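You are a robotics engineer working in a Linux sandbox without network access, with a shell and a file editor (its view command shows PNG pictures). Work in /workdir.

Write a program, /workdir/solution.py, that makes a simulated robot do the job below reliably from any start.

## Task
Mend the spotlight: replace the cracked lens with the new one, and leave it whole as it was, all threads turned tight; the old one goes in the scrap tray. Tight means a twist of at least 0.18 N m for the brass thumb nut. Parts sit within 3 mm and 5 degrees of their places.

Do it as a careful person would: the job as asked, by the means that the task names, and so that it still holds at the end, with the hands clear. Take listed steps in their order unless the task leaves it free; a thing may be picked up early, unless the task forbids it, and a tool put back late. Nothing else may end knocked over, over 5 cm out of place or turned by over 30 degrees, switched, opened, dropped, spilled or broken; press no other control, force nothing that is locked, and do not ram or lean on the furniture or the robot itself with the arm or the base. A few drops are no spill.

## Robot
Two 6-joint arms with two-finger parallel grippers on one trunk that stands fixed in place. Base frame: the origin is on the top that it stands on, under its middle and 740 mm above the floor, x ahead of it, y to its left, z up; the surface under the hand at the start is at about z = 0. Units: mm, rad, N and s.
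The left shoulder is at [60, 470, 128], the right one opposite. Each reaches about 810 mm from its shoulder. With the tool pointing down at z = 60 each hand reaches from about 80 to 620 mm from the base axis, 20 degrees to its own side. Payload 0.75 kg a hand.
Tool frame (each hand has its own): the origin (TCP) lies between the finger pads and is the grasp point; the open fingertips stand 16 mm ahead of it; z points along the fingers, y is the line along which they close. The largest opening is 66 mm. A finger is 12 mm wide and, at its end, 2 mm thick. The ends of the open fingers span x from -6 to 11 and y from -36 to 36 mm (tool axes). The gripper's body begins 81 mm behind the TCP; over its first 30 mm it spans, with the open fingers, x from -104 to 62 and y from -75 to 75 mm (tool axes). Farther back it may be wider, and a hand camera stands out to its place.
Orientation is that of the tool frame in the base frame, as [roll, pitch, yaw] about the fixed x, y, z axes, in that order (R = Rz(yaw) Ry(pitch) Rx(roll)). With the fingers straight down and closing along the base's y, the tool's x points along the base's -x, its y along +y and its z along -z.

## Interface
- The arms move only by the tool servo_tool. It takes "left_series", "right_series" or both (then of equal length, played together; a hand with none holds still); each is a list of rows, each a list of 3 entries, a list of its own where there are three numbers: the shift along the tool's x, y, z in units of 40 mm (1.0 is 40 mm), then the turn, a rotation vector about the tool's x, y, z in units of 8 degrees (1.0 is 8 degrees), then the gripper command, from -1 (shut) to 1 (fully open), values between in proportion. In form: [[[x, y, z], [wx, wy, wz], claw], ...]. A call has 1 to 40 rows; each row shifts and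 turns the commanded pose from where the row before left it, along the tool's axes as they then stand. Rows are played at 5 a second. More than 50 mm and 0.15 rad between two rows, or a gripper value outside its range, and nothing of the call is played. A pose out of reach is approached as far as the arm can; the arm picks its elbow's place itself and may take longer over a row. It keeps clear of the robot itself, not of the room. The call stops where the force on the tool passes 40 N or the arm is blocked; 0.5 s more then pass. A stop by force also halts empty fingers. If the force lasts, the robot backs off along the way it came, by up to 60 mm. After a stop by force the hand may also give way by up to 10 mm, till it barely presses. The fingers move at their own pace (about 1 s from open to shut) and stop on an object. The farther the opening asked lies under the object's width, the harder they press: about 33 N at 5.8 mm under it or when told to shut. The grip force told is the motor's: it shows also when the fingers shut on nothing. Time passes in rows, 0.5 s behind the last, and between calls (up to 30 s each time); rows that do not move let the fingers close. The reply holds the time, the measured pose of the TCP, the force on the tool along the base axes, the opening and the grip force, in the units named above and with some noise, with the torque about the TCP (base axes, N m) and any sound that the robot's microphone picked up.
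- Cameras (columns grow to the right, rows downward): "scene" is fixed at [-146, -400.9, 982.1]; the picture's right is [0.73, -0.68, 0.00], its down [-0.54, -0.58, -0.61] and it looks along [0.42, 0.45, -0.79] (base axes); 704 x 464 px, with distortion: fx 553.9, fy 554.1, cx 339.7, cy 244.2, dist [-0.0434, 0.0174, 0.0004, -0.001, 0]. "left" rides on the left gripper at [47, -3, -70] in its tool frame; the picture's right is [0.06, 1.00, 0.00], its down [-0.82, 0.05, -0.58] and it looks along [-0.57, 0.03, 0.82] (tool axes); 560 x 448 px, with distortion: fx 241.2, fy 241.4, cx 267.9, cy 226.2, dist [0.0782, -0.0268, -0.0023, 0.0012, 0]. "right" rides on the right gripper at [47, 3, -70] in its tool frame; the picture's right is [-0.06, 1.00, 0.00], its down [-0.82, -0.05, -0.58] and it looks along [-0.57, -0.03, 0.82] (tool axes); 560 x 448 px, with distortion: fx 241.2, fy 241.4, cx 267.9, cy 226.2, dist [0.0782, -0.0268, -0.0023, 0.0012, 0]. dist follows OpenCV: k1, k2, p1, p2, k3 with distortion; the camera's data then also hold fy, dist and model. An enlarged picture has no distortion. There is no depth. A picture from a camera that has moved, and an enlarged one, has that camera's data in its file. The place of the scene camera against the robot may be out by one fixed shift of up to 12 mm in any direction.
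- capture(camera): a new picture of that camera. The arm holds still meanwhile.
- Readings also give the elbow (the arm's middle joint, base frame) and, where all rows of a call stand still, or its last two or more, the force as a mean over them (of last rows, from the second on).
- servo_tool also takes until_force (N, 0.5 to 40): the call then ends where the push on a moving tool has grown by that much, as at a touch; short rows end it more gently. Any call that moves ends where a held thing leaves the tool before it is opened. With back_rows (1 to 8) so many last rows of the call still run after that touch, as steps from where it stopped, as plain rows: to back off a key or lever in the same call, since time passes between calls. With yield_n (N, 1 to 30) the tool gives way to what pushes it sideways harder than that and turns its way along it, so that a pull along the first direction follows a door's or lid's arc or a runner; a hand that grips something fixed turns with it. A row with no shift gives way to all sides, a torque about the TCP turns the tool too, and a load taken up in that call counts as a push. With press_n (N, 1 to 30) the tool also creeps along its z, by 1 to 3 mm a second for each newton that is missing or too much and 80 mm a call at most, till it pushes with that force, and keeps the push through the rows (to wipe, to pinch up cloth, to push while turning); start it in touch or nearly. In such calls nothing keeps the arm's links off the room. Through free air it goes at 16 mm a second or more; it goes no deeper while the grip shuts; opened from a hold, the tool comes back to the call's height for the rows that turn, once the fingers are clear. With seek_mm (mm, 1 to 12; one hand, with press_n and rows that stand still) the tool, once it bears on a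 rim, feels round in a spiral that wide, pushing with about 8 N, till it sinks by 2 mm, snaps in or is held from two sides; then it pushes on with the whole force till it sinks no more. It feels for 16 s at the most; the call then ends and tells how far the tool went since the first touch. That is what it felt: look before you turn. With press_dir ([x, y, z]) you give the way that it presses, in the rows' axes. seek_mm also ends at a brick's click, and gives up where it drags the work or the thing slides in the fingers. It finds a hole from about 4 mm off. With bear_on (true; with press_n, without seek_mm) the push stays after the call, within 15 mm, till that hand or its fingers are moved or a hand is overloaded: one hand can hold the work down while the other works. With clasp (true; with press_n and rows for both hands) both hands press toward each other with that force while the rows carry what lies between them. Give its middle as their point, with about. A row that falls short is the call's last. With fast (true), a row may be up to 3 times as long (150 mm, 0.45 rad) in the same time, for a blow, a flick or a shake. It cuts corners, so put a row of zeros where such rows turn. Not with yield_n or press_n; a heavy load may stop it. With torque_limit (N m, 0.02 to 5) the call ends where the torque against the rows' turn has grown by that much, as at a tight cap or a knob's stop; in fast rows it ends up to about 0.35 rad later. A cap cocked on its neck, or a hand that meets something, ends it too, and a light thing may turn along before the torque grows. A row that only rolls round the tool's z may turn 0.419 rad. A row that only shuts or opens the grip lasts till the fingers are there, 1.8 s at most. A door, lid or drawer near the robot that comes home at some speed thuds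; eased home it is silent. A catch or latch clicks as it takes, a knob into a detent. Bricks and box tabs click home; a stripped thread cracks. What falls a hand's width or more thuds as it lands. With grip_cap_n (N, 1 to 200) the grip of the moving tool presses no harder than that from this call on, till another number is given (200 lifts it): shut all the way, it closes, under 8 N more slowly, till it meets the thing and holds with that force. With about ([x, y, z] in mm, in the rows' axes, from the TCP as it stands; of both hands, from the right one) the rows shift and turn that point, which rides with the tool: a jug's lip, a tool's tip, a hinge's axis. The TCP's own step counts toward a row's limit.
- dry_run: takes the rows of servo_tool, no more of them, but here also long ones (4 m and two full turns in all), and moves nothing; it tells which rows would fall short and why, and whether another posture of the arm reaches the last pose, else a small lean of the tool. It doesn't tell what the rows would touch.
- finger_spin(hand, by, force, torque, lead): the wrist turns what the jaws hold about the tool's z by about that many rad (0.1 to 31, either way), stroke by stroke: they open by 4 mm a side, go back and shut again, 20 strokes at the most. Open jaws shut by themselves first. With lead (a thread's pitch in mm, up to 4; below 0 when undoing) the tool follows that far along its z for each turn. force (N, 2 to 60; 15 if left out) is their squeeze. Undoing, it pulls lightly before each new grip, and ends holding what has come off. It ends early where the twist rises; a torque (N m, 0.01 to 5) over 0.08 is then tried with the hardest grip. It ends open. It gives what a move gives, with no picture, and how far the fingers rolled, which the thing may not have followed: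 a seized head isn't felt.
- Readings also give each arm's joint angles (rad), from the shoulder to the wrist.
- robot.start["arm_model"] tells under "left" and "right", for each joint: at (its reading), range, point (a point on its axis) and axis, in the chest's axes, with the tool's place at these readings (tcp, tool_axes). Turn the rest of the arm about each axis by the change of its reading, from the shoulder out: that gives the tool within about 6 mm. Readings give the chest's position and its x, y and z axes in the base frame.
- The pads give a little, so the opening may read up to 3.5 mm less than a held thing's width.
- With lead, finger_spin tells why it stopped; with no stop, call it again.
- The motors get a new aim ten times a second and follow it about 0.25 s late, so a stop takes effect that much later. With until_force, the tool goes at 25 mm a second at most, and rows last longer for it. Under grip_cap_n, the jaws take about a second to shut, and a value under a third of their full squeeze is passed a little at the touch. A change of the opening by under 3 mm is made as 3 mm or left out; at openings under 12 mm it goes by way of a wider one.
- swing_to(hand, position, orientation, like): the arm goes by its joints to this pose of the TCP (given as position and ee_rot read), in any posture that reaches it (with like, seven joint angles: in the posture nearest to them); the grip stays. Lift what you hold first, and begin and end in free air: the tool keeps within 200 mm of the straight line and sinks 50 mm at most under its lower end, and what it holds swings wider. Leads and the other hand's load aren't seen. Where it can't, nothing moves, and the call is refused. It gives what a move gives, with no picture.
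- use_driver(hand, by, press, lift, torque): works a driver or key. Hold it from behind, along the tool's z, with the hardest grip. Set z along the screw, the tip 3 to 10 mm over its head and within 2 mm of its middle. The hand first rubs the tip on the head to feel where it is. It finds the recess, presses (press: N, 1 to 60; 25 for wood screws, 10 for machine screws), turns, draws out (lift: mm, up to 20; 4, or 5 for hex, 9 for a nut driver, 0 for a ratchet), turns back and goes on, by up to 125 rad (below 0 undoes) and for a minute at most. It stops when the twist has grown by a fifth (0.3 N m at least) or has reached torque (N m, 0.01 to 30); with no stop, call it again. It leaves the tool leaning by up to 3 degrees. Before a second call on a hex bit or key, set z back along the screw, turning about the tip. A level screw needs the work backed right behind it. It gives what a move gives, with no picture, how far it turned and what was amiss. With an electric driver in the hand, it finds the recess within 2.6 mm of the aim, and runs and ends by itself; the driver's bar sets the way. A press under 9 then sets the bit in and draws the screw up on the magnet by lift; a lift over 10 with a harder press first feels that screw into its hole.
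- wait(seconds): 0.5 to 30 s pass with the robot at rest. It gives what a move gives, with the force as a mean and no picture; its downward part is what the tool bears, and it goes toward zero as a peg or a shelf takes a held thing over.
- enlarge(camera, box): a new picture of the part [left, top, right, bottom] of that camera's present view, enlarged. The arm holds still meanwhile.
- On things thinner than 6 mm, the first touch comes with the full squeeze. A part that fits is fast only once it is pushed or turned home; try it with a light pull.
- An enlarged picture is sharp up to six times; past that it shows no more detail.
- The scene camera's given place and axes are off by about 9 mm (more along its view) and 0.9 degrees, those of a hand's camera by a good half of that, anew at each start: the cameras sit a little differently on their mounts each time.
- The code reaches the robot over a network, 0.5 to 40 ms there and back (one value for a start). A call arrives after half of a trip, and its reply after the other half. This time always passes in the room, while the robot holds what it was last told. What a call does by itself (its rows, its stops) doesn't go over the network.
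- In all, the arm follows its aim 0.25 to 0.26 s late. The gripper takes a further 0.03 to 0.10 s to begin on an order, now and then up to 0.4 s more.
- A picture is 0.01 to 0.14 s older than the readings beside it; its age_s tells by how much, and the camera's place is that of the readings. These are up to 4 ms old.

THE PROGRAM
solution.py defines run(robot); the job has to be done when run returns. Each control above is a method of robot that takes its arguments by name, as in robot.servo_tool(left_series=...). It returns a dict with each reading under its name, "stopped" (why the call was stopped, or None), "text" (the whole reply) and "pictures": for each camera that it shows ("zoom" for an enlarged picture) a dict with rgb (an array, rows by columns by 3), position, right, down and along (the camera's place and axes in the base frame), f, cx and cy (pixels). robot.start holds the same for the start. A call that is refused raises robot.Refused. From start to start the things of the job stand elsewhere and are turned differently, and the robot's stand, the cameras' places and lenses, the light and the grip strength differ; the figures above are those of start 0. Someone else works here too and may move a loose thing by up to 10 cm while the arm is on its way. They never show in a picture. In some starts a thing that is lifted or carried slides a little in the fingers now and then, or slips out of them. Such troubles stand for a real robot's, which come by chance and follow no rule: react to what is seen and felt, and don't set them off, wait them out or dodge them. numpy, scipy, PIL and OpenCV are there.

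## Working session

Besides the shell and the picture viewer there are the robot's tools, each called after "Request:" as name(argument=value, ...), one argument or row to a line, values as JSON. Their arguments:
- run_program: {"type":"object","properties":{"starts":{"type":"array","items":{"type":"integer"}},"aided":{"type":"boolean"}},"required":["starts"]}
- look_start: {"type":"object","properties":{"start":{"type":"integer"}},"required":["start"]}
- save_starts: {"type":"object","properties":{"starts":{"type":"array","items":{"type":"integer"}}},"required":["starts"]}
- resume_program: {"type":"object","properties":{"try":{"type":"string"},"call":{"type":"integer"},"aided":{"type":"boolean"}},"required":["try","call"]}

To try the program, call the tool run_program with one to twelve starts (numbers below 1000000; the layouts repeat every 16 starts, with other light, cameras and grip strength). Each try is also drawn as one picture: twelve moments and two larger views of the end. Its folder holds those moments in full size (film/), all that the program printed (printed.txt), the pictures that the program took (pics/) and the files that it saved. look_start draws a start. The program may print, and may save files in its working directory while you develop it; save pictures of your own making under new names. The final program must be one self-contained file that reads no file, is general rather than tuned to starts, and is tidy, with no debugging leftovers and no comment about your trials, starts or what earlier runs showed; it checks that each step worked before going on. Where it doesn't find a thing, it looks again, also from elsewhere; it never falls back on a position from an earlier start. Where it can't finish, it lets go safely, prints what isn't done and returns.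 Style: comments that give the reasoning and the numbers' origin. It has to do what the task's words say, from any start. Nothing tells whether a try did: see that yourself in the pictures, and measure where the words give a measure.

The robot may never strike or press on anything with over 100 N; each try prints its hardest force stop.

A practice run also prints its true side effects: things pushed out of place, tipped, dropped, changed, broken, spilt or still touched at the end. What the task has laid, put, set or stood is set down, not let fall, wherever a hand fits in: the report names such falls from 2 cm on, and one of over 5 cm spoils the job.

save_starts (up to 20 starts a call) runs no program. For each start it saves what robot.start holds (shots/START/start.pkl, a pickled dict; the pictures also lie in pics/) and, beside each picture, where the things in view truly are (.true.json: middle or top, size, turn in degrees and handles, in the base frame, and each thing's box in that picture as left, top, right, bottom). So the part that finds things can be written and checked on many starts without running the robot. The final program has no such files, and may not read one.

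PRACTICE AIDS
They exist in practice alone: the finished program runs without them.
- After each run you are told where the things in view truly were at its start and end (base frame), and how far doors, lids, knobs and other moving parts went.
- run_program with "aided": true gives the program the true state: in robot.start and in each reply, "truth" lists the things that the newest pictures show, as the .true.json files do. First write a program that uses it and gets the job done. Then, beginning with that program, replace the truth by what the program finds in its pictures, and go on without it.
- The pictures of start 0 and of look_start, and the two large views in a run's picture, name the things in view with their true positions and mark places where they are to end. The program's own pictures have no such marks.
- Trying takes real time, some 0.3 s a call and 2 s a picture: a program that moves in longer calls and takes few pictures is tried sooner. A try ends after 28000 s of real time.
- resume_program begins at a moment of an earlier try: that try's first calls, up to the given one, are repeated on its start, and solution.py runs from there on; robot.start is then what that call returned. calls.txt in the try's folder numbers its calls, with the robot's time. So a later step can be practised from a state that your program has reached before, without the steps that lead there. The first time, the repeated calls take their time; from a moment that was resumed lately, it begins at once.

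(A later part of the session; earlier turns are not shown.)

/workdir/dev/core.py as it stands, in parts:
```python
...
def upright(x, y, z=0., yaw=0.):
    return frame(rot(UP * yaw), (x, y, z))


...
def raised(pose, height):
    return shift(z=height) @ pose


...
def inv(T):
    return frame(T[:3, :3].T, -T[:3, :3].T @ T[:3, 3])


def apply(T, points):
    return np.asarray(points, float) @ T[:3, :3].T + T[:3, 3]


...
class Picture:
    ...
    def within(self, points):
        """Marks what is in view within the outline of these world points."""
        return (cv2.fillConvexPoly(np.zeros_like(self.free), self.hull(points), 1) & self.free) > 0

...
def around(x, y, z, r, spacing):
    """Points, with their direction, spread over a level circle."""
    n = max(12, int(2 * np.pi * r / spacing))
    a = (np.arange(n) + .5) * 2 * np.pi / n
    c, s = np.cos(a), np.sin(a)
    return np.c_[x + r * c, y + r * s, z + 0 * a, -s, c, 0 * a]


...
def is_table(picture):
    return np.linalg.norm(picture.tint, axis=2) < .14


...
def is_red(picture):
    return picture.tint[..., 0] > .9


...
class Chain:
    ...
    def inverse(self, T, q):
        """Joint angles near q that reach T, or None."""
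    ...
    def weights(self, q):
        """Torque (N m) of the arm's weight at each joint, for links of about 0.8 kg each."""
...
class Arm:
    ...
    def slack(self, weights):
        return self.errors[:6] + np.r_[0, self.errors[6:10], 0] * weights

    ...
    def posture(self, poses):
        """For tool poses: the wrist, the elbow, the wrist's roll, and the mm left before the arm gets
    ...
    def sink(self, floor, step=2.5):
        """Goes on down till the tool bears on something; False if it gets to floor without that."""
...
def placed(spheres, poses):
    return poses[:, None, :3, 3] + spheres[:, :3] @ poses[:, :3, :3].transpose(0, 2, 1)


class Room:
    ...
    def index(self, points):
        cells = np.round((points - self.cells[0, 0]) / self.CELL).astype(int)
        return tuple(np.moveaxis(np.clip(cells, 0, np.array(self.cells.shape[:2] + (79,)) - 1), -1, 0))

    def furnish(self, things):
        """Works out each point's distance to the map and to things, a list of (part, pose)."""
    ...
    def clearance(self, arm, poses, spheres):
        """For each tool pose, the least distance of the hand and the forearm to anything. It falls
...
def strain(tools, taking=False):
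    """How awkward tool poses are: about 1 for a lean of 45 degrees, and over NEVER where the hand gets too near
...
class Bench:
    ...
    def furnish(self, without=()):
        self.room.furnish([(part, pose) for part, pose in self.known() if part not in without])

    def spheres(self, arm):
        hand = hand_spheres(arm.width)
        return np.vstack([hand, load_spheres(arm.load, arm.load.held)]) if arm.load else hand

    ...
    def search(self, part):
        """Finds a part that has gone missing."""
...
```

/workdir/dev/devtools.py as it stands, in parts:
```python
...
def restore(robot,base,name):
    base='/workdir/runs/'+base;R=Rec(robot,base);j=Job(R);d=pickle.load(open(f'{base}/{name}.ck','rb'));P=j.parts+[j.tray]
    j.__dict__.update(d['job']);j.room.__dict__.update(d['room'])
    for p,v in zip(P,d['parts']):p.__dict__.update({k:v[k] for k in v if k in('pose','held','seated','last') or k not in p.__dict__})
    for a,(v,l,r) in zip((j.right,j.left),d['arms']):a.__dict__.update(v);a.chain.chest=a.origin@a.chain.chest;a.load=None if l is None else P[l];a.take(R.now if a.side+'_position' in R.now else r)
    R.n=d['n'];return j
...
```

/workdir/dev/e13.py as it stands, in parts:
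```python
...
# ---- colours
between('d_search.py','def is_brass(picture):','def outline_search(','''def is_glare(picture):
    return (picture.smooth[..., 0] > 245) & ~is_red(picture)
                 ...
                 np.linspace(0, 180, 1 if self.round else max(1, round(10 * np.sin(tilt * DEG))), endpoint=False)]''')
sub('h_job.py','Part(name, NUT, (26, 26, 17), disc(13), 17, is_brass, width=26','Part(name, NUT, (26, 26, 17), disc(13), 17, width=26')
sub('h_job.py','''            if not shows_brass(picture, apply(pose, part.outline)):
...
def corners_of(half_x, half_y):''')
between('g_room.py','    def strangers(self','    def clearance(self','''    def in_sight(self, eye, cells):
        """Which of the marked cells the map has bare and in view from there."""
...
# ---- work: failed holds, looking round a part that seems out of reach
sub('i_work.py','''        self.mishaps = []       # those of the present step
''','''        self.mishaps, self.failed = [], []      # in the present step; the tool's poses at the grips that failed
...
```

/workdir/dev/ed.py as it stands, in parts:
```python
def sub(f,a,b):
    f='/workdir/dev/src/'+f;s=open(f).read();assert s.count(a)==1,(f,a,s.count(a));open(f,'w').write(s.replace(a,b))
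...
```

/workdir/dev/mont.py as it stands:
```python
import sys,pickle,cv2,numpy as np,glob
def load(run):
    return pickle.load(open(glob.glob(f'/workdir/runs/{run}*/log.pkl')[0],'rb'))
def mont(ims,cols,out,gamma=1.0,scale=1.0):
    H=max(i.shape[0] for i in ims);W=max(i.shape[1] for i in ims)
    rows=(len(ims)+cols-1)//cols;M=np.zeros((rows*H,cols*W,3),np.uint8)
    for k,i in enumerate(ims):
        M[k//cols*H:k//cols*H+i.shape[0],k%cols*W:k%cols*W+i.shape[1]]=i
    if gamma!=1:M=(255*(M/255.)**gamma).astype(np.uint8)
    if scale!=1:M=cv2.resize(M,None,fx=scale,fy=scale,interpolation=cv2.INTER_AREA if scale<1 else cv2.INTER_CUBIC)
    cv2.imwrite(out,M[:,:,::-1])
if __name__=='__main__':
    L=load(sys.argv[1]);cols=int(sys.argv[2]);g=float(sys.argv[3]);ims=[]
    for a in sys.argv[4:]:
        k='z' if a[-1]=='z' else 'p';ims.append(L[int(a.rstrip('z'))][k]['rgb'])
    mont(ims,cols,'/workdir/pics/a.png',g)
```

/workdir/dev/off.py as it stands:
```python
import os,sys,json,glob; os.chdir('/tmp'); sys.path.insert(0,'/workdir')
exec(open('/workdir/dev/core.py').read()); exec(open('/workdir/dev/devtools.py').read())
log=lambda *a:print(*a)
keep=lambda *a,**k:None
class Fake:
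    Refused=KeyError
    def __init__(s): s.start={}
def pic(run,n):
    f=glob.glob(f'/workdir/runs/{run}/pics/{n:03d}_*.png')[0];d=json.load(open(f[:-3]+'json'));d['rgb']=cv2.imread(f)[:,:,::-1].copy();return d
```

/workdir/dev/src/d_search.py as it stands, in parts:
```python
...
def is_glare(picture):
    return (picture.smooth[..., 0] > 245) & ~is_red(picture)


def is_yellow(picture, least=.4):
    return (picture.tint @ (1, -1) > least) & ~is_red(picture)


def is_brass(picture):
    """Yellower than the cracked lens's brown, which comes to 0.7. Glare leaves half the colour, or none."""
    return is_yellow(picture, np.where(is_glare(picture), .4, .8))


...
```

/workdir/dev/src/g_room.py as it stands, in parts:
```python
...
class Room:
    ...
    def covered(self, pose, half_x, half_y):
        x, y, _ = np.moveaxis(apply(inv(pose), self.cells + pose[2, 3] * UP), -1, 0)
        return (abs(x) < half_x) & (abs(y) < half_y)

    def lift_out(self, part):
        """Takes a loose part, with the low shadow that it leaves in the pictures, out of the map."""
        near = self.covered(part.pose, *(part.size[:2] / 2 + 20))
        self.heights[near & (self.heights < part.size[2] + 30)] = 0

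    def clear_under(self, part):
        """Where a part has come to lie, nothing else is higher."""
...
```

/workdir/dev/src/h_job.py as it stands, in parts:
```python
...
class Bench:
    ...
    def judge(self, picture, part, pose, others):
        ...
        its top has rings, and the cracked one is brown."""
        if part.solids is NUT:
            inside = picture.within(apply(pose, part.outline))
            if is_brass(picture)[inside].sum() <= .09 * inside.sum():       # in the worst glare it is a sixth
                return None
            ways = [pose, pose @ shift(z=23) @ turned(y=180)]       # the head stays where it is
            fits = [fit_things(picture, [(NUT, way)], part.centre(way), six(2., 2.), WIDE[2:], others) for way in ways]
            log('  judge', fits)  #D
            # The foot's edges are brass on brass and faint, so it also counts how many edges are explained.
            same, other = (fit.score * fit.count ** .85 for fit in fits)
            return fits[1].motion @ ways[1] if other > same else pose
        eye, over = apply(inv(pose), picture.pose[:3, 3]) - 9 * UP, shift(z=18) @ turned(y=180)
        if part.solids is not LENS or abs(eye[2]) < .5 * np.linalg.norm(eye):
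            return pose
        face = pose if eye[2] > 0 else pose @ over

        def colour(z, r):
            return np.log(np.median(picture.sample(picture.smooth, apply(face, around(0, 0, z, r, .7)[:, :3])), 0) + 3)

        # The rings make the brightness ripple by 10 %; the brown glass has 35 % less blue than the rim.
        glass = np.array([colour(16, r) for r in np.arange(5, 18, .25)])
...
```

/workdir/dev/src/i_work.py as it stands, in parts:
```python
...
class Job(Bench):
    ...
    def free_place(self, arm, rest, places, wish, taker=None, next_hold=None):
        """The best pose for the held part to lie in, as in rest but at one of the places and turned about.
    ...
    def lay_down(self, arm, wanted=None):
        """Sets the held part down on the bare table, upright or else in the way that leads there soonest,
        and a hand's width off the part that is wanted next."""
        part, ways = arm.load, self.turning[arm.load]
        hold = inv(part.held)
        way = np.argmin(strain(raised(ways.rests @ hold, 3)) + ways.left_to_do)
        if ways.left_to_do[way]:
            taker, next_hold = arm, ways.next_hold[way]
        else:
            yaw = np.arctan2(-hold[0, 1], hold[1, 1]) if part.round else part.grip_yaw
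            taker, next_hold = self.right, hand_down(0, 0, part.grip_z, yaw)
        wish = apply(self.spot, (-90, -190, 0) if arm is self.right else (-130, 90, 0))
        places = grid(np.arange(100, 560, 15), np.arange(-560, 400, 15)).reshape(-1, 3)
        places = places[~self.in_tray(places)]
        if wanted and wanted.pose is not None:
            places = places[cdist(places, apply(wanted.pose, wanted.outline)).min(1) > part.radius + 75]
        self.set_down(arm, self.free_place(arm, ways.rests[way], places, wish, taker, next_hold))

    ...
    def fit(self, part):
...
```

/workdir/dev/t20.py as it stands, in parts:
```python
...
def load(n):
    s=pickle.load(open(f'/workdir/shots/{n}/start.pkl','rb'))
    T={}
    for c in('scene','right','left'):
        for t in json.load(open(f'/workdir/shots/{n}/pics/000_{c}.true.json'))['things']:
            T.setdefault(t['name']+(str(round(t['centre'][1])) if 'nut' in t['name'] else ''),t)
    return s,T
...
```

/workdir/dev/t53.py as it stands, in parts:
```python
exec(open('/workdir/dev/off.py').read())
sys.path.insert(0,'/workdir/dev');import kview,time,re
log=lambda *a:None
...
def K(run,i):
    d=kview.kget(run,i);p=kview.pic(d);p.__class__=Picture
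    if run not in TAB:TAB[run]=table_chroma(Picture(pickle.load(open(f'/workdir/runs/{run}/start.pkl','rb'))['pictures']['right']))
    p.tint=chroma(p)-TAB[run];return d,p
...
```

```bash
cd /workdir/dev; sed -n '/^\[  4[0-9]/,/^\[  9[0-9]/p' /workdir/runs/039_start88/log.txt | grep -v ' pic \|sink' | cut -c1-230 | head -50; echo; awk -F'[][ ]+' '$2>=566 && $2<=630' /workdir/runs/039_start96/log.txt | grep -v sink | cut -c1-220
```

```text
[  41   55.8] sight right fit(0.74 n607) [ 0.35 -0.13 -0.25 -0.15  0.02 -0.04]
[  43   57.0] errors [ 0.01 -0.62 -0.52 -1.31 -0.45 -1.67] [ 1.63  3.69  0.3  -0.02] [-6.3  -3.36  8.43 -0.5  -0.15  0.19] [294.27 -85.06] -0.3245941900294099
[  43   57.0] scene fit(0.79 n914) [-15.67  10.35   0.51]
[  44   57.0] scene fit(0.62 n914) [-14.55  11.83  -2.25]
[  44   57.0] survey scrap tray 0.89 [ 386.44 -331.74]
[  44   57.0] survey new lens 0.97 [290.  80.]
[  44   57.0] CHECKPOINT s11 call 44
[  44   57.0] STEP bring the new lens within reach
[  44   57.0]   grip new lens room 6 roll 1.27 lean -12
[  44   57.0]   move new lens right cost 2.2 room 13 open 66.0 tilt 0 lean [ -0. -20.] pinch [ 0.  0. 12.] 52
[  45   65.0]   travel right [ 281.1  -102.65  292.45] -> [252.78  80.   105.5 ] roll -1.79 n 31 top 292 min 27 [32, 32, 32, 32, 32, 27, 31, 32, 32, 32, 32, 32, 32, 32, 32, 31]
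[  48   71.7]   measure new lens 0.85 14 [ 0.14  3.47  0.43 -0.06  0.54  0.26]
[  48   71.7]   judge 0.112 -0.05
[  52   77.6]   measure new lens 0.83 3 [-0.71  0.61 -0.53 -0.22 -0.24  0.02]
[  52   77.6]   judge 0.109 -0.02
[  55   81.2]   at grip [ 0.56  0.46 -0.53  0.13  0.02 -0.06]
[  56   82.8]   shut new lens 50.6 [282.77  83.22  20.06]
[  57   84.4]   place for new lens [ 190. -245.    0.] tilt 0 lean [-14.42 -13.96] clear 32 cost 54
[  57   84.4]   travel right [282.92  81.13  41.78] -> [ 185.28 -240.29   60.11] roll -0.88 n 92 top 261 min -27 [5, -17, 5, 19, 21, 26, 29, 32, 32, 32, 22, 32, 32, 32, 29, 29, 32, 32, 32, 32, 32, 32, 32, 32, 32, 32, 32, 32, 32, 3
[  57   84.4] MISHAP the right hand has no free way
[  60   88.3]   place for new lens [ 190. -245.    0.] tilt 0 lean [-14.42 -13.96] clear 32 cost 54
[  60   88.3]   travel right [283.9   81.3   43.01] -> [ 185.28 -240.29   60.11] roll -0.88 n 84 top 281 min -27 [5, -17, 5, 18, 22, 25, 31, 32, 32, 32, 32, 32, 32, 32, 32, 32, 32, 32, 32, 32, 32, 32, 32, 32, 32, 32, 32, 32, 32, 3
[  60   88.3] MISHAP the right hand has no free way
[  63   92.3]   place for new lens [ 190. -245.    0.] tilt 0 lean [-14.42 -13.96] clear 32 cost 54
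[  63   92.3]   travel right [284.17  81.4   43.67] -> [ 185.28 -240.29   60.11] roll -0.88 n 82 top 311 min -27 [5, -17, 5, 19, 23, 27, 31, 32, 32, 32, 32, 27, 32, 32, 32, 32, 32, 32, 32, 32, 32, 32, 32, 32, 32, 32, 32, 32, 32, 3
[  63   92.3] MISHAP the right hand has no free way
[  66   96.6]   place for new lens [ 190. -245.    0.] tilt 0 lean [-14.42 -13.96] clear 32 cost 54
[  66   96.6]   travel right [284.56  81.57  44.22] -> [ 185.28 -240.29   60.11] roll -0.88 n 81 top 311 min -17 [5, -17, 5, 19, 23, 27, 31, 32, 32, 32, 27, 31, 32, 32, 32, 29, 28, 32, 32, 32, 32, 32, 32, 32, 32, 32, 32, 32, 32, 3
[  66   96.6] MISHAP the right hand has no free way
[  69  101.0]   place for new lens [ 190. -245.    0.] tilt 0 lean [-14.42 -13.96] clear 32 cost 54
[  69  101.0]   travel right [284.76  81.43  44.75] -> [ 185.28 -240.29   60.11] roll -0.88 n 67 top 300 min 5 [5, 5, 7, 21, 19, 26, 28, 30, 24, 24, 27, 31, 32, 32, 32, 32, 32, 32, 32, 32, 32, 32, 32, 32, 32, 32, 32, 32, 32, 32, 3
[  72  112.2]   measure new lens 0.94 3 [ 0.03 -0.23 -0.79 -0.22 -0.35 -0.  ]
[  72  112.2]   judge 0.087 0.0
[  72  112.2]   held [-0.43 -0.03 21.38] tilt 19.7 w 50.6
[  78  118.1]   down new lens [ 1.21  0.56  2.02  0.29 -0.17  0.1 ] tilt 0
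[  81  121.5]   grip new lens room 24 roll -0.53 lean 0
[  81  121.5] CHECKPOINT s10 call 81
[  81  121.5] STEP take the right nut off
[  82  122.8]   travel right [ 177.51 -236.54   57.8 ] -> [ 293.93 -145.06  219.5 ] roll 2.8 n 52 top 220 min 21 [21, 32, 32, 32, 32, 32, 32, 32, 32, 32, 32, 32, 32, 32, 32, 32, 32, 32, 32, 32, 27, 25, 30, 30, 30, 24]
[  86  134.2] sight right fit(0.75 n307) [-0.17  0.18  0.15  0.27 -0.19  0.15]
[  90  139.0]   stroke 1 [-0.79  0.3   1.8   0.24 -0.06  0.07]

[ 570  858.6]   measure shade 0.79 1 [-0.21 -0.81  0.29 -0.13  0.24  0.02]
[ 570  858.6]       pic 62 measure shade
[ 570  858.6] CHECKPOINT s2 call 570
[ 570  858.6] STEP put the right nut on and tighten it
[ 570  858.6]   grip right nut room 24 roll 0.6 lean 0
[ 570  858.6]   grip right nut room 24 roll 0.6 lean 0
[ 571  860.1]   travel right [235.9  -82.59 202.55] -> [ 161.16 -258.06  103.5 ] roll 0.6 n 34 top 243 min 11 [11, 29, 32, 31, 27, 29, 32, 32, 32, 32, 32, 32, 32, 32, 32, 32, 32]
[ 574  865.8]   measure right nut 0.13 14 [ -2.68 -11.17  -0.81  -3.45   0.99  -0.86]
[ 574  865.8]       pic 63 measure right nut
[ 574  865.8] MISHAP the right nut is not where it was
[ 582  872.7] scene fit(0.73 n892) [-9.86  1.21 -3.3 ]
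[ 582  872.7]       pic 64 scene
[ 582  872.7]   travel right [ 160.73 -258.86  143.3 ] -> [ 139.63 -303.18  220.  ] roll 0.0 n 11 top 220 min 32 [32, 32, 32, 32, 32, 32]
[ 588  879.8]   identify right nut 50 [(0.33, 59, 0, [-4.1, 1.0, 0.7, 0.0]), (-0.02, 67, 50, [0.5, 1.4, 0.7, 0.0]), (-0.03, 73, 180, [-2.3, 5.6, 0.8, 0.1]), (-0.05, 66, 50, [-0.8, 0.9, 0.7, 0.0])] [ 148.26 -294.18    4.5
[ 588  879.8]       pic 65 identify right nut
[ 588  879.8]   identify right nut 396 [(0.37, 51, 18, [-8.2, 9.8, 0.8, 0.1]), (0.31, 49, 18, [-3.2, 6.0, 0.7, 0.0]), (0.27, 54, 0, [0.3, 3.7, 0.7, 0.0]), (0.27, 54, 0, [0.3, 3.7, 0.7, 0.0])] [ 149.42 -293.61    5.44] 10
[ 588  879.8]       pic 66 identify right nut
[ 588  879.8]   comb right [ 161.16 -258.06    0.  ] 0.0 [] [[287.0, -187.0, 4.0], [324.0, 15.0, 0.0]]
[ 588  879.8]   travel right [ 139.23 -303.97  214.35] -> [ 133.08 -216.69  220.  ] roll 2.26 n 23 top 220 min 32 [32, 32, 32, 32, 32, 32, 32, 32, 32, 32, 32, 32]
[ 594  895.4]   identify right nut 50 [(0.34, 63, 0, [-2.6, 1.5, 0.8, 0.0]), (0.01, 86, 180, [1.4, 0.5, 0.8, 0.0]), (-0.06, 64, 50, [-0.3, 0.9, 0.8, 0.0]), (-0.06, 63, 50, [-1.2, 2.3, 0.9, 0.3])] [ 148.55 -295.67    6.07
[ 594  895.4]       pic 67 identify right nut
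[ 594  895.4]   identify right nut 396 [(0.37, 63, 0, [-7.6, 1.6, 0.8, 0.0]), (0.37, 63, 0, [-7.6, 1.6, 0.8, 0.0]), (0.37, 63, 0, [-7.6, 1.6, 0.8, 0.0]), (0.37, 63, 0, [-7.6, 1.6, 0.8, 0.0])] [ 148.35 -296.25    5.11] 2
[ 594  895.4]       pic 68 identify right nut
[ 594  895.4]   comb right [ 161.16 -258.06    0.  ] 2.1 [] [[287.0, -187.0, 4.0], [324.0, 15.0, 0.0], [229.0, -289.0, 4.0], [340.0, -124.0, 0.0], [350.0, -362.0, 0.0]]
[ 594  895.4]   travel right [ 134.33 -218.69  218.59] -> [ 210.99 -253.86  220.  ] roll -2.26 n 41 top 220 min 32 [32, 32, 32, 32, 32, 32, 32, 32, 32, 32, 32, 32, 32, 32, 32, 32, 32, 32, 32, 32, 32]
[ 600  915.4]   identify right nut 50 [(0.7, 63, 0, [-1.1, 1.8, 0.0, 0.0]), (0.41, 86, 180, [3.1, 1.0, 0.0, 0.0]), (0.4, 62, 50, [0.9, 0.1, 0.0, 0.0]), (0.35, 63, 50, [1.5, 2.0, 0.2, 0.3])] [ 147.53 -294.8     7.57] 2
[ 600  915.4]       pic 69 identify right nut
[ 600  915.4]   judge [fit(0.71 n68), fit(0.42 n94)]
[ 600  915.4]   comb right [ 161.16 -258.06    0.  ] -2.1 [0.7] [[287.0, -187.0, 4.0], [324.0, 15.0, 0.0], [229.0, -289.0, 4.0], [340.0, -124.0, 0.0], [350.0, -362.0, 0.0]]
[ 600  915.4]   grip right nut room -2 roll 0.11 lean 0
[ 600  915.4]   move right nut right cost 0.2 room 25 open 46 tilt 2 lean [-2.    7.94] pinch [ 0.   0.  11.5] 26
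[ 601  919.5]   travel right [ 209.42 -252.81  220.18] -> [ 163.3  -290.8   104.41] roll 0.66 n 30 top 220 min 32 [32, 32, 32, 32, 32, 32, 32, 32, 32, 32, 32, 32, 32, 32, 32]
[ 604  927.4]   measure right nut 0.81 14 [ 1.49  1.47 -2.34  0.16 -0.18 -0.05]
[ 604  927.4]       pic 70 measure right nut
[ 604  927.4]   judge [fit(0.79 n50), fit(0.58 n59)]
[ 608  932.8]   measure right nut 0.86 14 [ 0.92  1.24  1.11  1.09 -1.86  0.07]
[ 608  932.8]       pic 71 measure right nut
[ 608  932.8]   judge [fit(0.87 n53), fit(0.53 n79)]
[ 611  936.3]   at grip [ 0.2  -0.04 -0.41  0.28  0.01  0.04]
[ 612  937.5]   shut right nut 24.0 [ 153.29 -291.11   20.4 ]
[ 613  939.0]   place for right nut [ 160. -260.    0.] tilt 0 lean [-9.48 -2.71] clear 25 cost 24
[ 613  939.0]   travel right [ 147.82 -297.79   50.39] -> [ 158.95 -256.07   61.12] roll -0.55 n 20 top 78 min 19 [19, 24, 28, 26, 26, 26, 30, 32, 32, 32]
[ 616  944.8]   measure right nut 0.73 3 [ 0.04 -0.24  0.78 -2.07 -0.81 -0.02]
[ 616  944.8]       pic 72 measure right nut
[ 616  944.8]   judge [fit(0.75 n42), fit(0.50 n69)]
[ 616  944.8]   held [ 4.57 -0.2  -2.78] tilt 172.6 w 24.0
[ 616  944.8] MISHAP the right nut has swung round in the fingers
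[ 622  949.9] MISHAP there is no room for the right nut
[ 628  955.6] MISHAP there is no room for the right nut
```

```bash
cd /workdir/dev; python3 kview.py 039_start96 3 n 65 67 69 63 72 30; cp /workdir/pics/a.png /workdir/pics/b.png; cat kview.py | head -30
```

```text
import sys,pickle,glob,numpy as np,cv2
from mont import mont
import core
from core import *
np.set_printoptions(precision=2,suppress=True,linewidth=220)
core.log=lambda *a:None
core.keep=lambda *a,**k:None
core.KK=KK=np.array([1,1,1,57.3,57.3,57.3])
def kload(run):
    return [pickle.load(open(f,'rb')) for f in sorted(glob.glob(f'/workdir/runs/{run}/k[0-9]*.pkl'))]
def kget(run,i): return pickle.load(open(f'/workdir/runs/{run}/k{i:03d}.pkl','rb'))
def pic(d):
    rgb=d['rgb'] if d['rgb'].ndim==3 else cv2.imdecode(d['rgb'],1)
    p=Picture(dict(rgb=rgb,f=d['f'][0],fy=d['f'][1],cx=d['centre'][0],cy=d['centre'][1],dist=d['dist'],right=d['pose'][:3,0],down=d['pose'][:3,1],along=d['pose'][:3,2],position=d['pose'][:3,3]))
    p.tool=d['tool'];p.q=d['q']
    if 'free' in d:p.free=np.unpackbits(d['free'])[:p.free.size].reshape(p.free.shape)
    return p
def solids(l): return [(getattr(core,n),p) for n,p in l]
def overlay(p,things,gamma=.6,up=1,others=()):
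    im=cv2.resize((255*(p.rgb/255.)**gamma).astype(np.uint8),None,fx=up,fy=up,interpolation=cv2.INTER_CUBIC)
    if things:
        for u in p.project(edges_in_view(p,things,others)[:,:3]): cv2.circle(im,tuple(np.round((u+.5)*up-.5).astype(int)),1,(255,0,0),-1)
    return im
if __name__=='__main__':
    if len(sys.argv)==2: print([(i,k['tag']) for i,k in enumerate(kload(sys.argv[1]))]);sys.exit()
    ims=[]
    for i in sys.argv[3:]:
        run,i=i.split(':') if ':' in i else (sys.argv[1],i)
        d=kget(run,int(i.rstrip('n')));im=overlay(pic(d),[] if i[-1]=='n' else solids(d.get('things',[])),.7,1,solids(d.get('others',[])))
        ims.append(cv2.putText(im,f"{i} {d['tag']}",(5,15),0,.5,(255,255,0)))Traceback (most recent call last):
  File "/workdir/dev/kview.py", line 29, in <module>
    d=kget(run,int(i.rstrip('n')));im=overlay(pic(d),[] if i[-1]=='n' else solids(d.get('things',[])),.7,1,solids(d.get('others',[])))
               ~~~^^^^^^^^^^^^^^^
ValueError: invalid literal for int() with base 10: ''
```

View /workdir/pics/b.png

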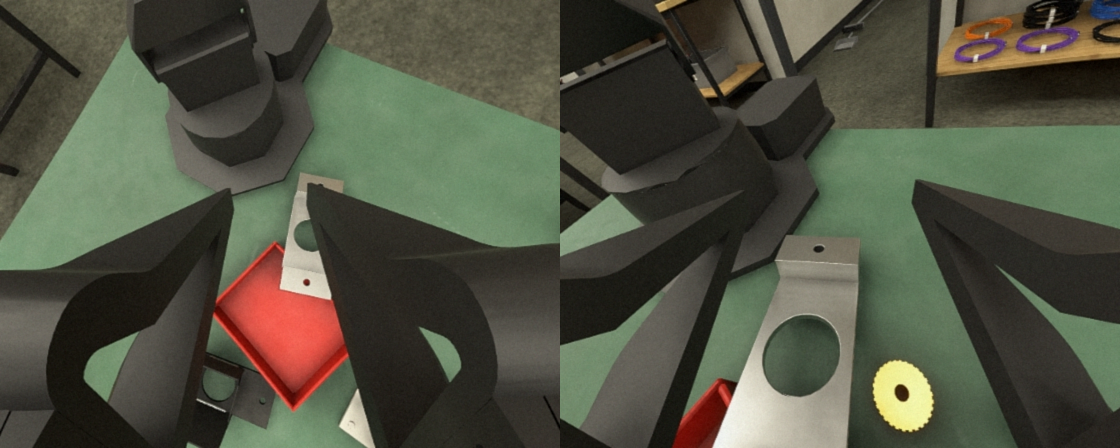

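View /workdir/runs/039_start88/map.png

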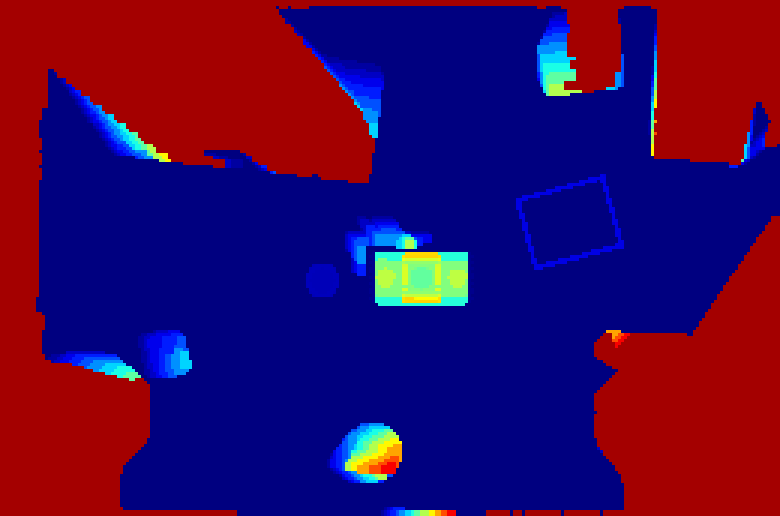

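```bash
cd /workdir/dev; python3 kview.py 039_start96 3 65n 67n 69n 63n 72 30n; cp /workdir/pics/a.png /workdir/pics/b.png; cat > t55.py <<'E'
exec(open('/workdir/dev/off.py').read())
run='039_start88'
j=restore(Fake(),run,'s11');a=j.right;part=j.new_lens
d=pickle.load(open(glob.glob(f'/workdir/runs/{run}/k0*.pkl')[0],'rb'))
ks=[pickle.load(open(f,'rb')) for f in sorted(glob.glob(f'/workdir/runs/{run}/k0[01]*.pkl'))]
print([(i,k['tag'],k['call']) for i,k in enumerate(ks)])
k=[k for k in ks if k['call']==52][0];T=k['tool'].copy();T[:3,3]=(282.9,81.1,41.8)
part.held=inv(raised(T,-21.7))@upright(289,83,0);part.pose=None;a.load=part;a.width=50.6
a.q=a.chain.inverse(T,k['q']);a.q=a.q-a.slack(a.chain.weights(a.q))
j.furnish();sp=j.spheres(a)
print(a.tool)
for up in range(-10,80,5):
    P=raised(a.tool,up)[None];pts=placed(sp,P);h=(j.room.distance[j.room.index(pts)]-sp[:,3])[0];w,e,_,lee=a.posture(P)
    print(up,round(h.min()),sp[h.argmin()][:4],pts[0,h.argmin()],lee,(25+8*(pts[...,2]-sp[:,4]).min(1)),j.room.clearance(a,P,sp))
E
python3 t55.py
```

```text
[(0, 'fingers', 4), (1, 'sight', 11), (2, 'sight', 18), (3, 'sight', 25), (4, 'sight', 30), (5, 'sight', 36), (6, 'sight', 41), (7, 'scene', 43), (8, 'scene', 44), (9, 'measure new lens', 48), (10, 'measure new lens', 52), (11, 'measure new lens', 72), (12, 'sight', 86), (13, 'measure right nut', 123), (14, 'sight', 135), (15, 'measure left nut', 171), (16, 'sight', 183), (17, 'measure shade', 187), (18, 'measure shade', 195), (19, 'sight', 207)]
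[[  0.94   0.01   0.33 282.9 ]
 [  0.01  -1.     0.    81.1 ]
 [  0.33   0.    -0.94  41.8 ]
 [  0.     0.     0.     1.  ]]
-10 -52 [10.85 17.34 25.14  0.  ] [301.62  63.88  11.7 ] [23.81] [-1.39] [-52.]
-5 -47 [10.85 17.34 25.14  0.  ] [301.62  63.88  16.7 ] [21.76] [38.61] [-47.]
0 -42 [10.85 17.34 25.14  0.  ] [301.62  63.88  21.7 ] [19.61] [78.61] [-42.]
5 -37 [10.85 17.34 25.14  0.  ] [301.62  63.88  26.7 ] [17.35] [118.61] [-37.]
10 -32 [10.85 17.34 25.14  0.  ] [301.62  63.88  31.7 ] [14.99] [158.61] [-32.]
15 -27 [10.85 17.34 25.14  0.  ] [301.62  63.88  36.7 ] [12.53] [198.61] [-27.]
20 -22 [10.85 17.34 25.14  0.  ] [301.62  63.88  41.7 ] [9.97] [238.61] [-22.]
25 -17 [10.85 17.34 25.14  0.  ] [301.62  63.88  46.7 ] [7.3] [278.61] [-17.]
30 -12 [10.85 17.34 25.14  0.  ] [301.62  63.88  51.7 ] [4.53] [318.61] [-12.]
35 -7 [10.85 17.34 25.14  0.  ] [301.62  63.88  56.7 ] [1.66] [358.61] [-7.]
40 -2 [10.85 17.34 25.14  0.  ] [301.62  63.88  61.7 ] [-1.31] [398.61] [-2.]
45 5 [10.85 17.34 25.14  0.  ] [301.62  63.88  66.7 ] [-4.38] [438.61] [5.]
50 10 [10.85 17.34 25.14  0.  ] [301.62  63.88  71.7 ] [-7.55] [478.61] [10.]
55 15 [10.85 17.34 25.14  0.  ] [301.62  63.88  76.7 ] [-10.81] [518.61] [14.19]
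60 20 [10.85 17.34 25.14  0.  ] [301.62  63.88  81.7 ] [-14.18] [558.61] [10.82]
65 25 [10.85 17.34 25.14  0.  ] [301.62  63.88  86.7 ] [-17.64] [598.61] [7.36]
70 30 [10.85 17.34 25.14  0.  ] [301.62  63.88  91.7 ] [-21.2] [638.61] [3.8]
75 32 [   0.    0. -135.   38.] [238.45  81.08 244.27] [-24.85] [678.61] [0.15]
```

View /workdir/pics/b.png

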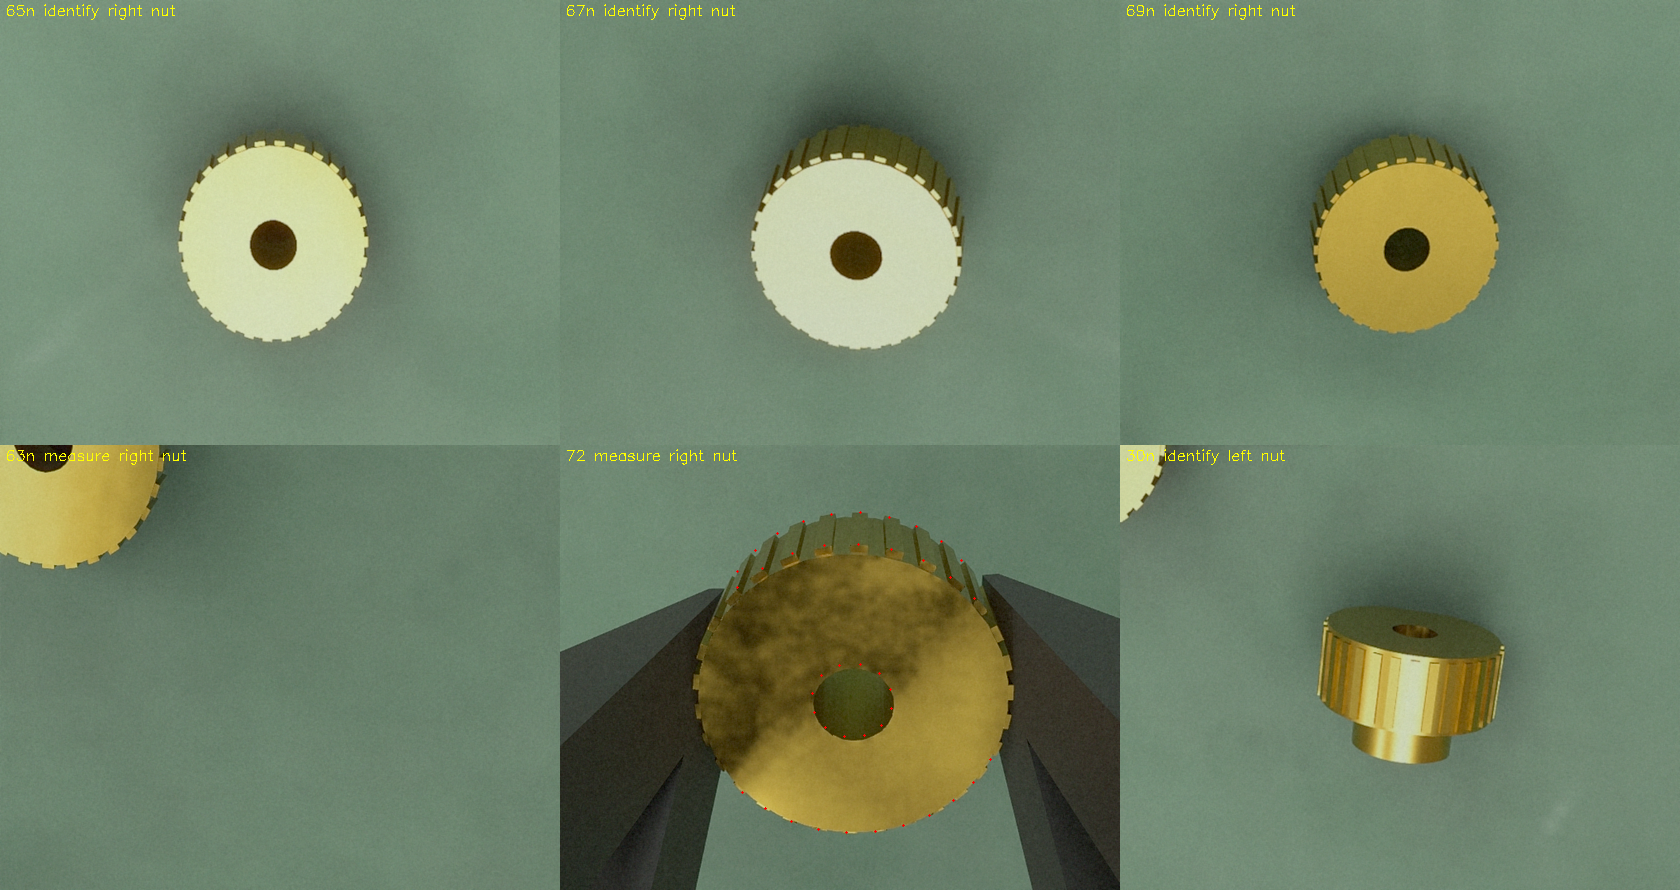

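```bash
cd /workdir/dev; cat > t56.py <<'E'
import glob,re,numpy as np
H=[];L=[]
for f in sorted(glob.glob('/workdir/runs/03[3-9]*/log.txt')):
    ls=open(f).read().split('\n')
    for i,l in enumerate(ls):
        m=re.search(r'judge \[fit\((\S+) n(\d+)\), fit\((\S+) n(\d+)\)',l)
        if m:
            a,na,b,nb=map(float,m.groups());r=b*nb**.85/max(a*na**.85,1e-9)
            held='held' in ls[i+1]
            (H if held else L).append((round(r,2),a,int(na),b,int(nb),f.split('/')[3],ls[i-1].split('pic')[-1].strip()[:14]))
for X in(H,L):
    r=np.array([x[0] for x in X]);print(len(r),np.histogram(r,[0,.6,.7,.8,.9,1,1.1,1.2,1.4,9])[0])
    for x in sorted(X)[::-1][:14]:print('  ',x)
E
python3 t56.py; sed -n 1,25p t53.py
```

```text
195 [ 16  50 114  14   0   1   0   0   0]
   (1.02, 0.75, 42, 0.5, 69, '039_start96', '72 measure rig')
   (0.88, 0.76, 36, 0.72, 33, '039_start96', '34 measure lef')
   (0.86, 0.87, 42, 0.49, 69, '034_start95', '20 measure rig')
   (0.84, 0.89, 41, 0.49, 67, '033_start79', '54 measure rig')
   (0.84, 0.82, 43, 0.46, 69, '033_start83', '55 measure lef')
   (0.83, 0.84, 45, 0.48, 70, '033_start69', '47 measure lef')
   (0.82, 0.85, 44, 0.47, 70, '033_start78', '45 measure lef')
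   (0.8, 0.87, 44, 0.47, 70, '033_start80', '22 measure lef')
   (0.8, 0.87, 42, 0.47, 67, '037_start96', '20 measure rig')
   (0.8, 0.87, 42, 0.46, 68, '033_start80', '50 measure rig')
   (0.8, 0.87, 41, 0.45, 68, '037_start98', '10 measure rig')
   (0.8, 0.86, 42, 0.46, 67, '034_start86', '10 measure rig')
   (0.8, 0.84, 46, 0.46, 72, '034_start95', '68 measure rig')
   (0.8, 0.83, 45, 0.47, 68, '033_start69', '49 measure lef')
412 [  1  62 238  72  14  12  10   3   0]
   (1.25, 0.59, 50, 0.7, 53, '034_start88', '85 identify le')
   (1.21, 0.75, 58, 0.69, 80, '037_start100', '15 identify le')
   (1.2, 0.72, 57, 0.69, 74, '037_start100', '21 identify le')
   (1.19, 0.79, 67, 0.71, 93, '034_start90', '46 identify le')
   (1.17, 0.8, 68, 0.71, 94, '034_start90', '43 identify le')
   (1.16, 0.81, 67, 0.71, 93, '034_start90', '28 identify le')
   (1.16, 0.8, 67, 0.7, 93, '034_start90', '40 identify le')
   (1.14, 0.82, 67, 0.71, 93, '034_start90', '31 identify le')
   (1.14, 0.81, 67, 0.7, 93, '034_start90', '34 identify le')
   (1.14, 0.75, 67, 0.64, 94, '034_start88', '16 identify ri')
   (1.13, 0.81, 67, 0.69, 93, '034_start90', '37 identify le')
   (1.12, 0.73, 67, 0.62, 93, '034_start88', '21 identify ri')
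   (1.11, 0.48, 48, 0.37, 74, '037_start101', '15 identify le')
   (1.09, 0.67, 48, 0.67, 53, '034_start93', '58 identify le')
exec(open('/workdir/dev/off.py').read())
sys.path.insert(0,'/workdir/dev');import kview,time,re
log=lambda *a:None
def SS(l): return [(globals()[n],p) for n,p in l]
TAB={}
def K(run,i):
    d=kview.kget(run,i);p=kview.pic(d);p.__class__=Picture
    if run not in TAB:TAB[run]=table_chroma(Picture(pickle.load(open(f'/workdir/runs/{run}/start.pkl','rb'))['pictures']['right']))
    p.tint=chroma(p)-TAB[run];return d,p
def distinct(picture, edges):
    if len(edges)<12:return edges
    cell=1.5*picture.f[0]/np.linalg.norm(edges[:,:3].mean(0)-picture.pose[:3,3])
    return edges[np.sort(np.unique(np.round(picture.project(edges[:,:3])/cell)@(1,1e4),return_index=True)[1])]
def evidence(picture,part):
    if part.solids is NUT:
        glare=picture.smooth[...,0]>245
        yellow=(picture.tint@(1,-1)>np.where(glare,.4,.8))&~is_red(picture)
        return np.where(yellow,1,np.where(glare&~is_red(picture),0,-1))
    return np.where(is_object(picture),1,-1)
def likeness(picture,part,pose,others,ev):
    u=picture.project(apply(pose,part.outline));cell=np.ptp(u,axis=0).max()/40
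    pixels=grid(*[np.arange(a-4*cell,b+4*cell,cell) for a,b in zip(u.min(0),u.max(0))])[...,:2]
    eye=picture.pose[:3,3];ends=eye+2000*picture.rays(pixels)
    own,rest=(first_hit(t,eye,ends).reshape(pixels.shape[:2]) for t in([(part.solids,pose)],others))
    e=picture.at(ev*picture.free,pixels)*((pixels>0)&(pixels<picture.size-1)).all(-1)
```

```bash
cd /workdir/dev; cat > t57.py <<'E'
exec(open('/workdir/dev/t53.py').read().split('def distinct')[0])
for run in sorted(os.listdir('/workdir/runs')):
    if run[:3] not in('033','039'):continue
    top=[];tab=[];old=[]
    for f in sorted(glob.glob(f'/workdir/runs/{run}/k[0-9]*.pkl')):
        d=pickle.load(open(f,'rb'))
        if d['tag'] not in('sight','measure cracked lens') or d['tool'] is None:continue
        d,p=K(run,int(f[-7:-4]))
        if d['tag']=='sight':
            top.append(np.percentile(p.smooth[...,0],99.8));tab.append(np.median(p.smooth[...,0][is_table(p)]))
        else:
            m=p.within(apply(d['things'][0][1],np.vstack([around(0,0,18,26,3)[:,:3]])));y=(p.tint@(1,-1)>.4)&m&~is_red(p)
            old.append((round(y.sum()/m.sum(),2),round(np.percentile(p.smooth[...,0][y],95)) if y.any() else 0))
    print(run,'white',round(max(top)),'table',round(np.min(tab)),round(np.median(tab)),round(np.max(tab)),old)
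E
python3 t57.py
```

```text
033_start67 white 255 table 96 106 118 [(np.float64(0.71), 132), (np.float64(0.73), 128), (np.float64(0.72), 191)]
033_start68 white 255 table 88 108 116 [(np.float64(0.71), 142), (np.float64(0.73), 121), (np.float64(0.74), 205)]
033_start69 white 255 table 103 113 122 [(np.float64(0.7), 139), (np.float64(0.72), 166), (np.float64(0.72), 192)]
033_start70 white 255 table 108 119 129 [(np.float64(0.71), 154), (np.float64(0.72), 161), (np.float64(0.75), 230)]
033_start76 white 255 table 90 105 122 [(np.float64(0.71), 115), (np.float64(0.72), 135), (np.float64(0.74), 175)]
033_start77 white 255 table 113 123 136 [(np.float64(0.71), 157), (np.float64(0.76), 132), (np.float64(0.75), 199)]
033_start78 white 255 table 95 104 110 [(np.float64(0.7), 146), (np.float64(0.73), 130), (np.float64(0.73), 197)]
033_start79 white 255 table 90 106 123 [(np.float64(0.71), 136), (np.float64(0.75), 113), (np.float64(0.73), 185)]
033_start80 white 255 table 86 117 150 [(np.float64(0.7), 148), (np.float64(0.74), 123), (np.float64(0.73), 201)]
033_start81 white 254 table 80 99 105 [(np.float64(0.71), 128), (np.float64(0.75), 115), (np.float64(0.74), 168)]
033_start82 white 255 table 93 107 117 [(np.float64(0.71), 129), (np.float64(0.73), 129), (np.float64(0.74), 196)]
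033_start83 white 255 table 92 106 114 [(np.float64(0.7), 151), (np.float64(0.74), 120), (np.float64(0.76), 196), (np.float64(0.73), 182), (np.float64(0.73), 150), (np.float64(0.74), 125), (np.float64(0.72), 194)]
039_start101 white 255 table 86 106 108 [(np.float64(0.7), 134), (np.float64(0.42), 232), (np.float64(0.63), 212), (np.float64(0.75), 180), (np.float64(0.47), 219), (np.float64(0.66), 173), (np.float64(0.69), 166), (np.float64(0.77), 239)]
039_start88 white 255 table 104 116 133 [(np.float64(0.71), 146), (np.float64(0.75), 138), (np.float64(0.73), 210)]
039_start91 white 255 table 89 108 120 [(np.float64(0.71), 141), (np.float64(0.73), 127), (np.float64(0.73), 192)]
039_start93 white 255 table 91 108 124 [(np.float64(0.71), 150), (np.float64(0.72), 188), (np.float64(0.7), 185), (np.float64(0.74), 125), (np.float64(0.73), 187)]
039_start96 white 255 table 67 82 130 [(np.float64(0.71), 102), (np.float64(0.75), 85), (np.float64(0.74), 139)]
039_start99 white 255 table 98 110 128 [(np.float64(0.71), 128), (np.float64(0.73), 130), (np.float64(0.73), 208)]
```

```bash
cd /workdir/dev; python3 - <<'E'
from ed import *
sub('d_search.py',"""    return (picture.smooth[..., 0] > 245) & ~is_red(picture)
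""","""    \"\"\"As bright as the picture gets: from 200 to 255, as the camera sets its exposure.\"\"\"
    red = picture.smooth[..., 0]
    return (red > max(170, .93 * red.max())) & ~is_red(picture)
""")
sub('g_room.py',"""        self.heights[near & (self.heights < part.size[2] + 30)] = 0
""","""        self.heights[near & (self.heights < part.size[2] + 30)] = 0
        self.heights[self.covered(part.pose, *(part.size[:2] / 2 + 8))] = 0
""")
sub('h_job.py',"""            # The foot's edges are brass on brass and faint, so it also counts how many edges are explained.
            same, other = (fit.score * fit.count ** .85 for fit in fits)
            return fits[1].motion @ ways[1] if other > same else pose
""","""            # The foot's edges are brass on brass and faint, so it also counts how many edges are explained.
            # The head's edges alone come to a score of 0.5.
            same, other = (fit.score * fit.count ** .85 for fit in fits)
            return fits[1].motion @ ways[1] if other > same and fits[1].score > .55 else pose
""")
sub('i_work.py',"""        way = np.argmin(strain(raised(ways.rests @ hold, 3)) + ways.left_to_do)
""","""        # If it has slid up between the fingers, these meet the table first, and it has a few mm to sink.
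        _, way, lift = min((cost + lift, way, lift) for lift in (0, 3, 6) for way, cost in
                           enumerate(strain(raised(ways.rests @ hold, 3 + lift)) + ways.left_to_do))
""")
sub('i_work.py',"self.free_place(arm, ways.rests[way], places, wish, taker, next_hold))","self.free_place(arm, raised(ways.rests[way], lift), places, wish, taker, next_hold))")
E
./build.sh devtools.py y5.py; cat > t58.py <<'E'
exec(open('/workdir/dev/t53.py').read().split('def distinct')[0])
for k in (65,67,69,30):
    d,p=K('039_start96',k);m=p.within(apply(d['things'][0][1],np.vstack([around(0,0,17,12,3)[:,:3]])));print(k,p.smooth[...,0].max(),is_glare(p)[m].mean(),is_yellow(p)[m].mean(),is_brass(p)[m].mean(),(is_glare(p)|is_yellow(p))[m].mean())
E
python3 t58.py
```

```text
65 202.19672 0.9138808756151366 0.19709825216358393 0.18657729509587645 0.9963940268114713
67 193.68008 0.9146299084906753 0.07753195104058072 0.07027298351287695 0.992161859531256
69 181.12685 0.072025976581718 1.0 1.0 1.0
30 193.34982 0.20973758261893855 0.733852496564361 0.5343891106602972 0.8443819121785223
```

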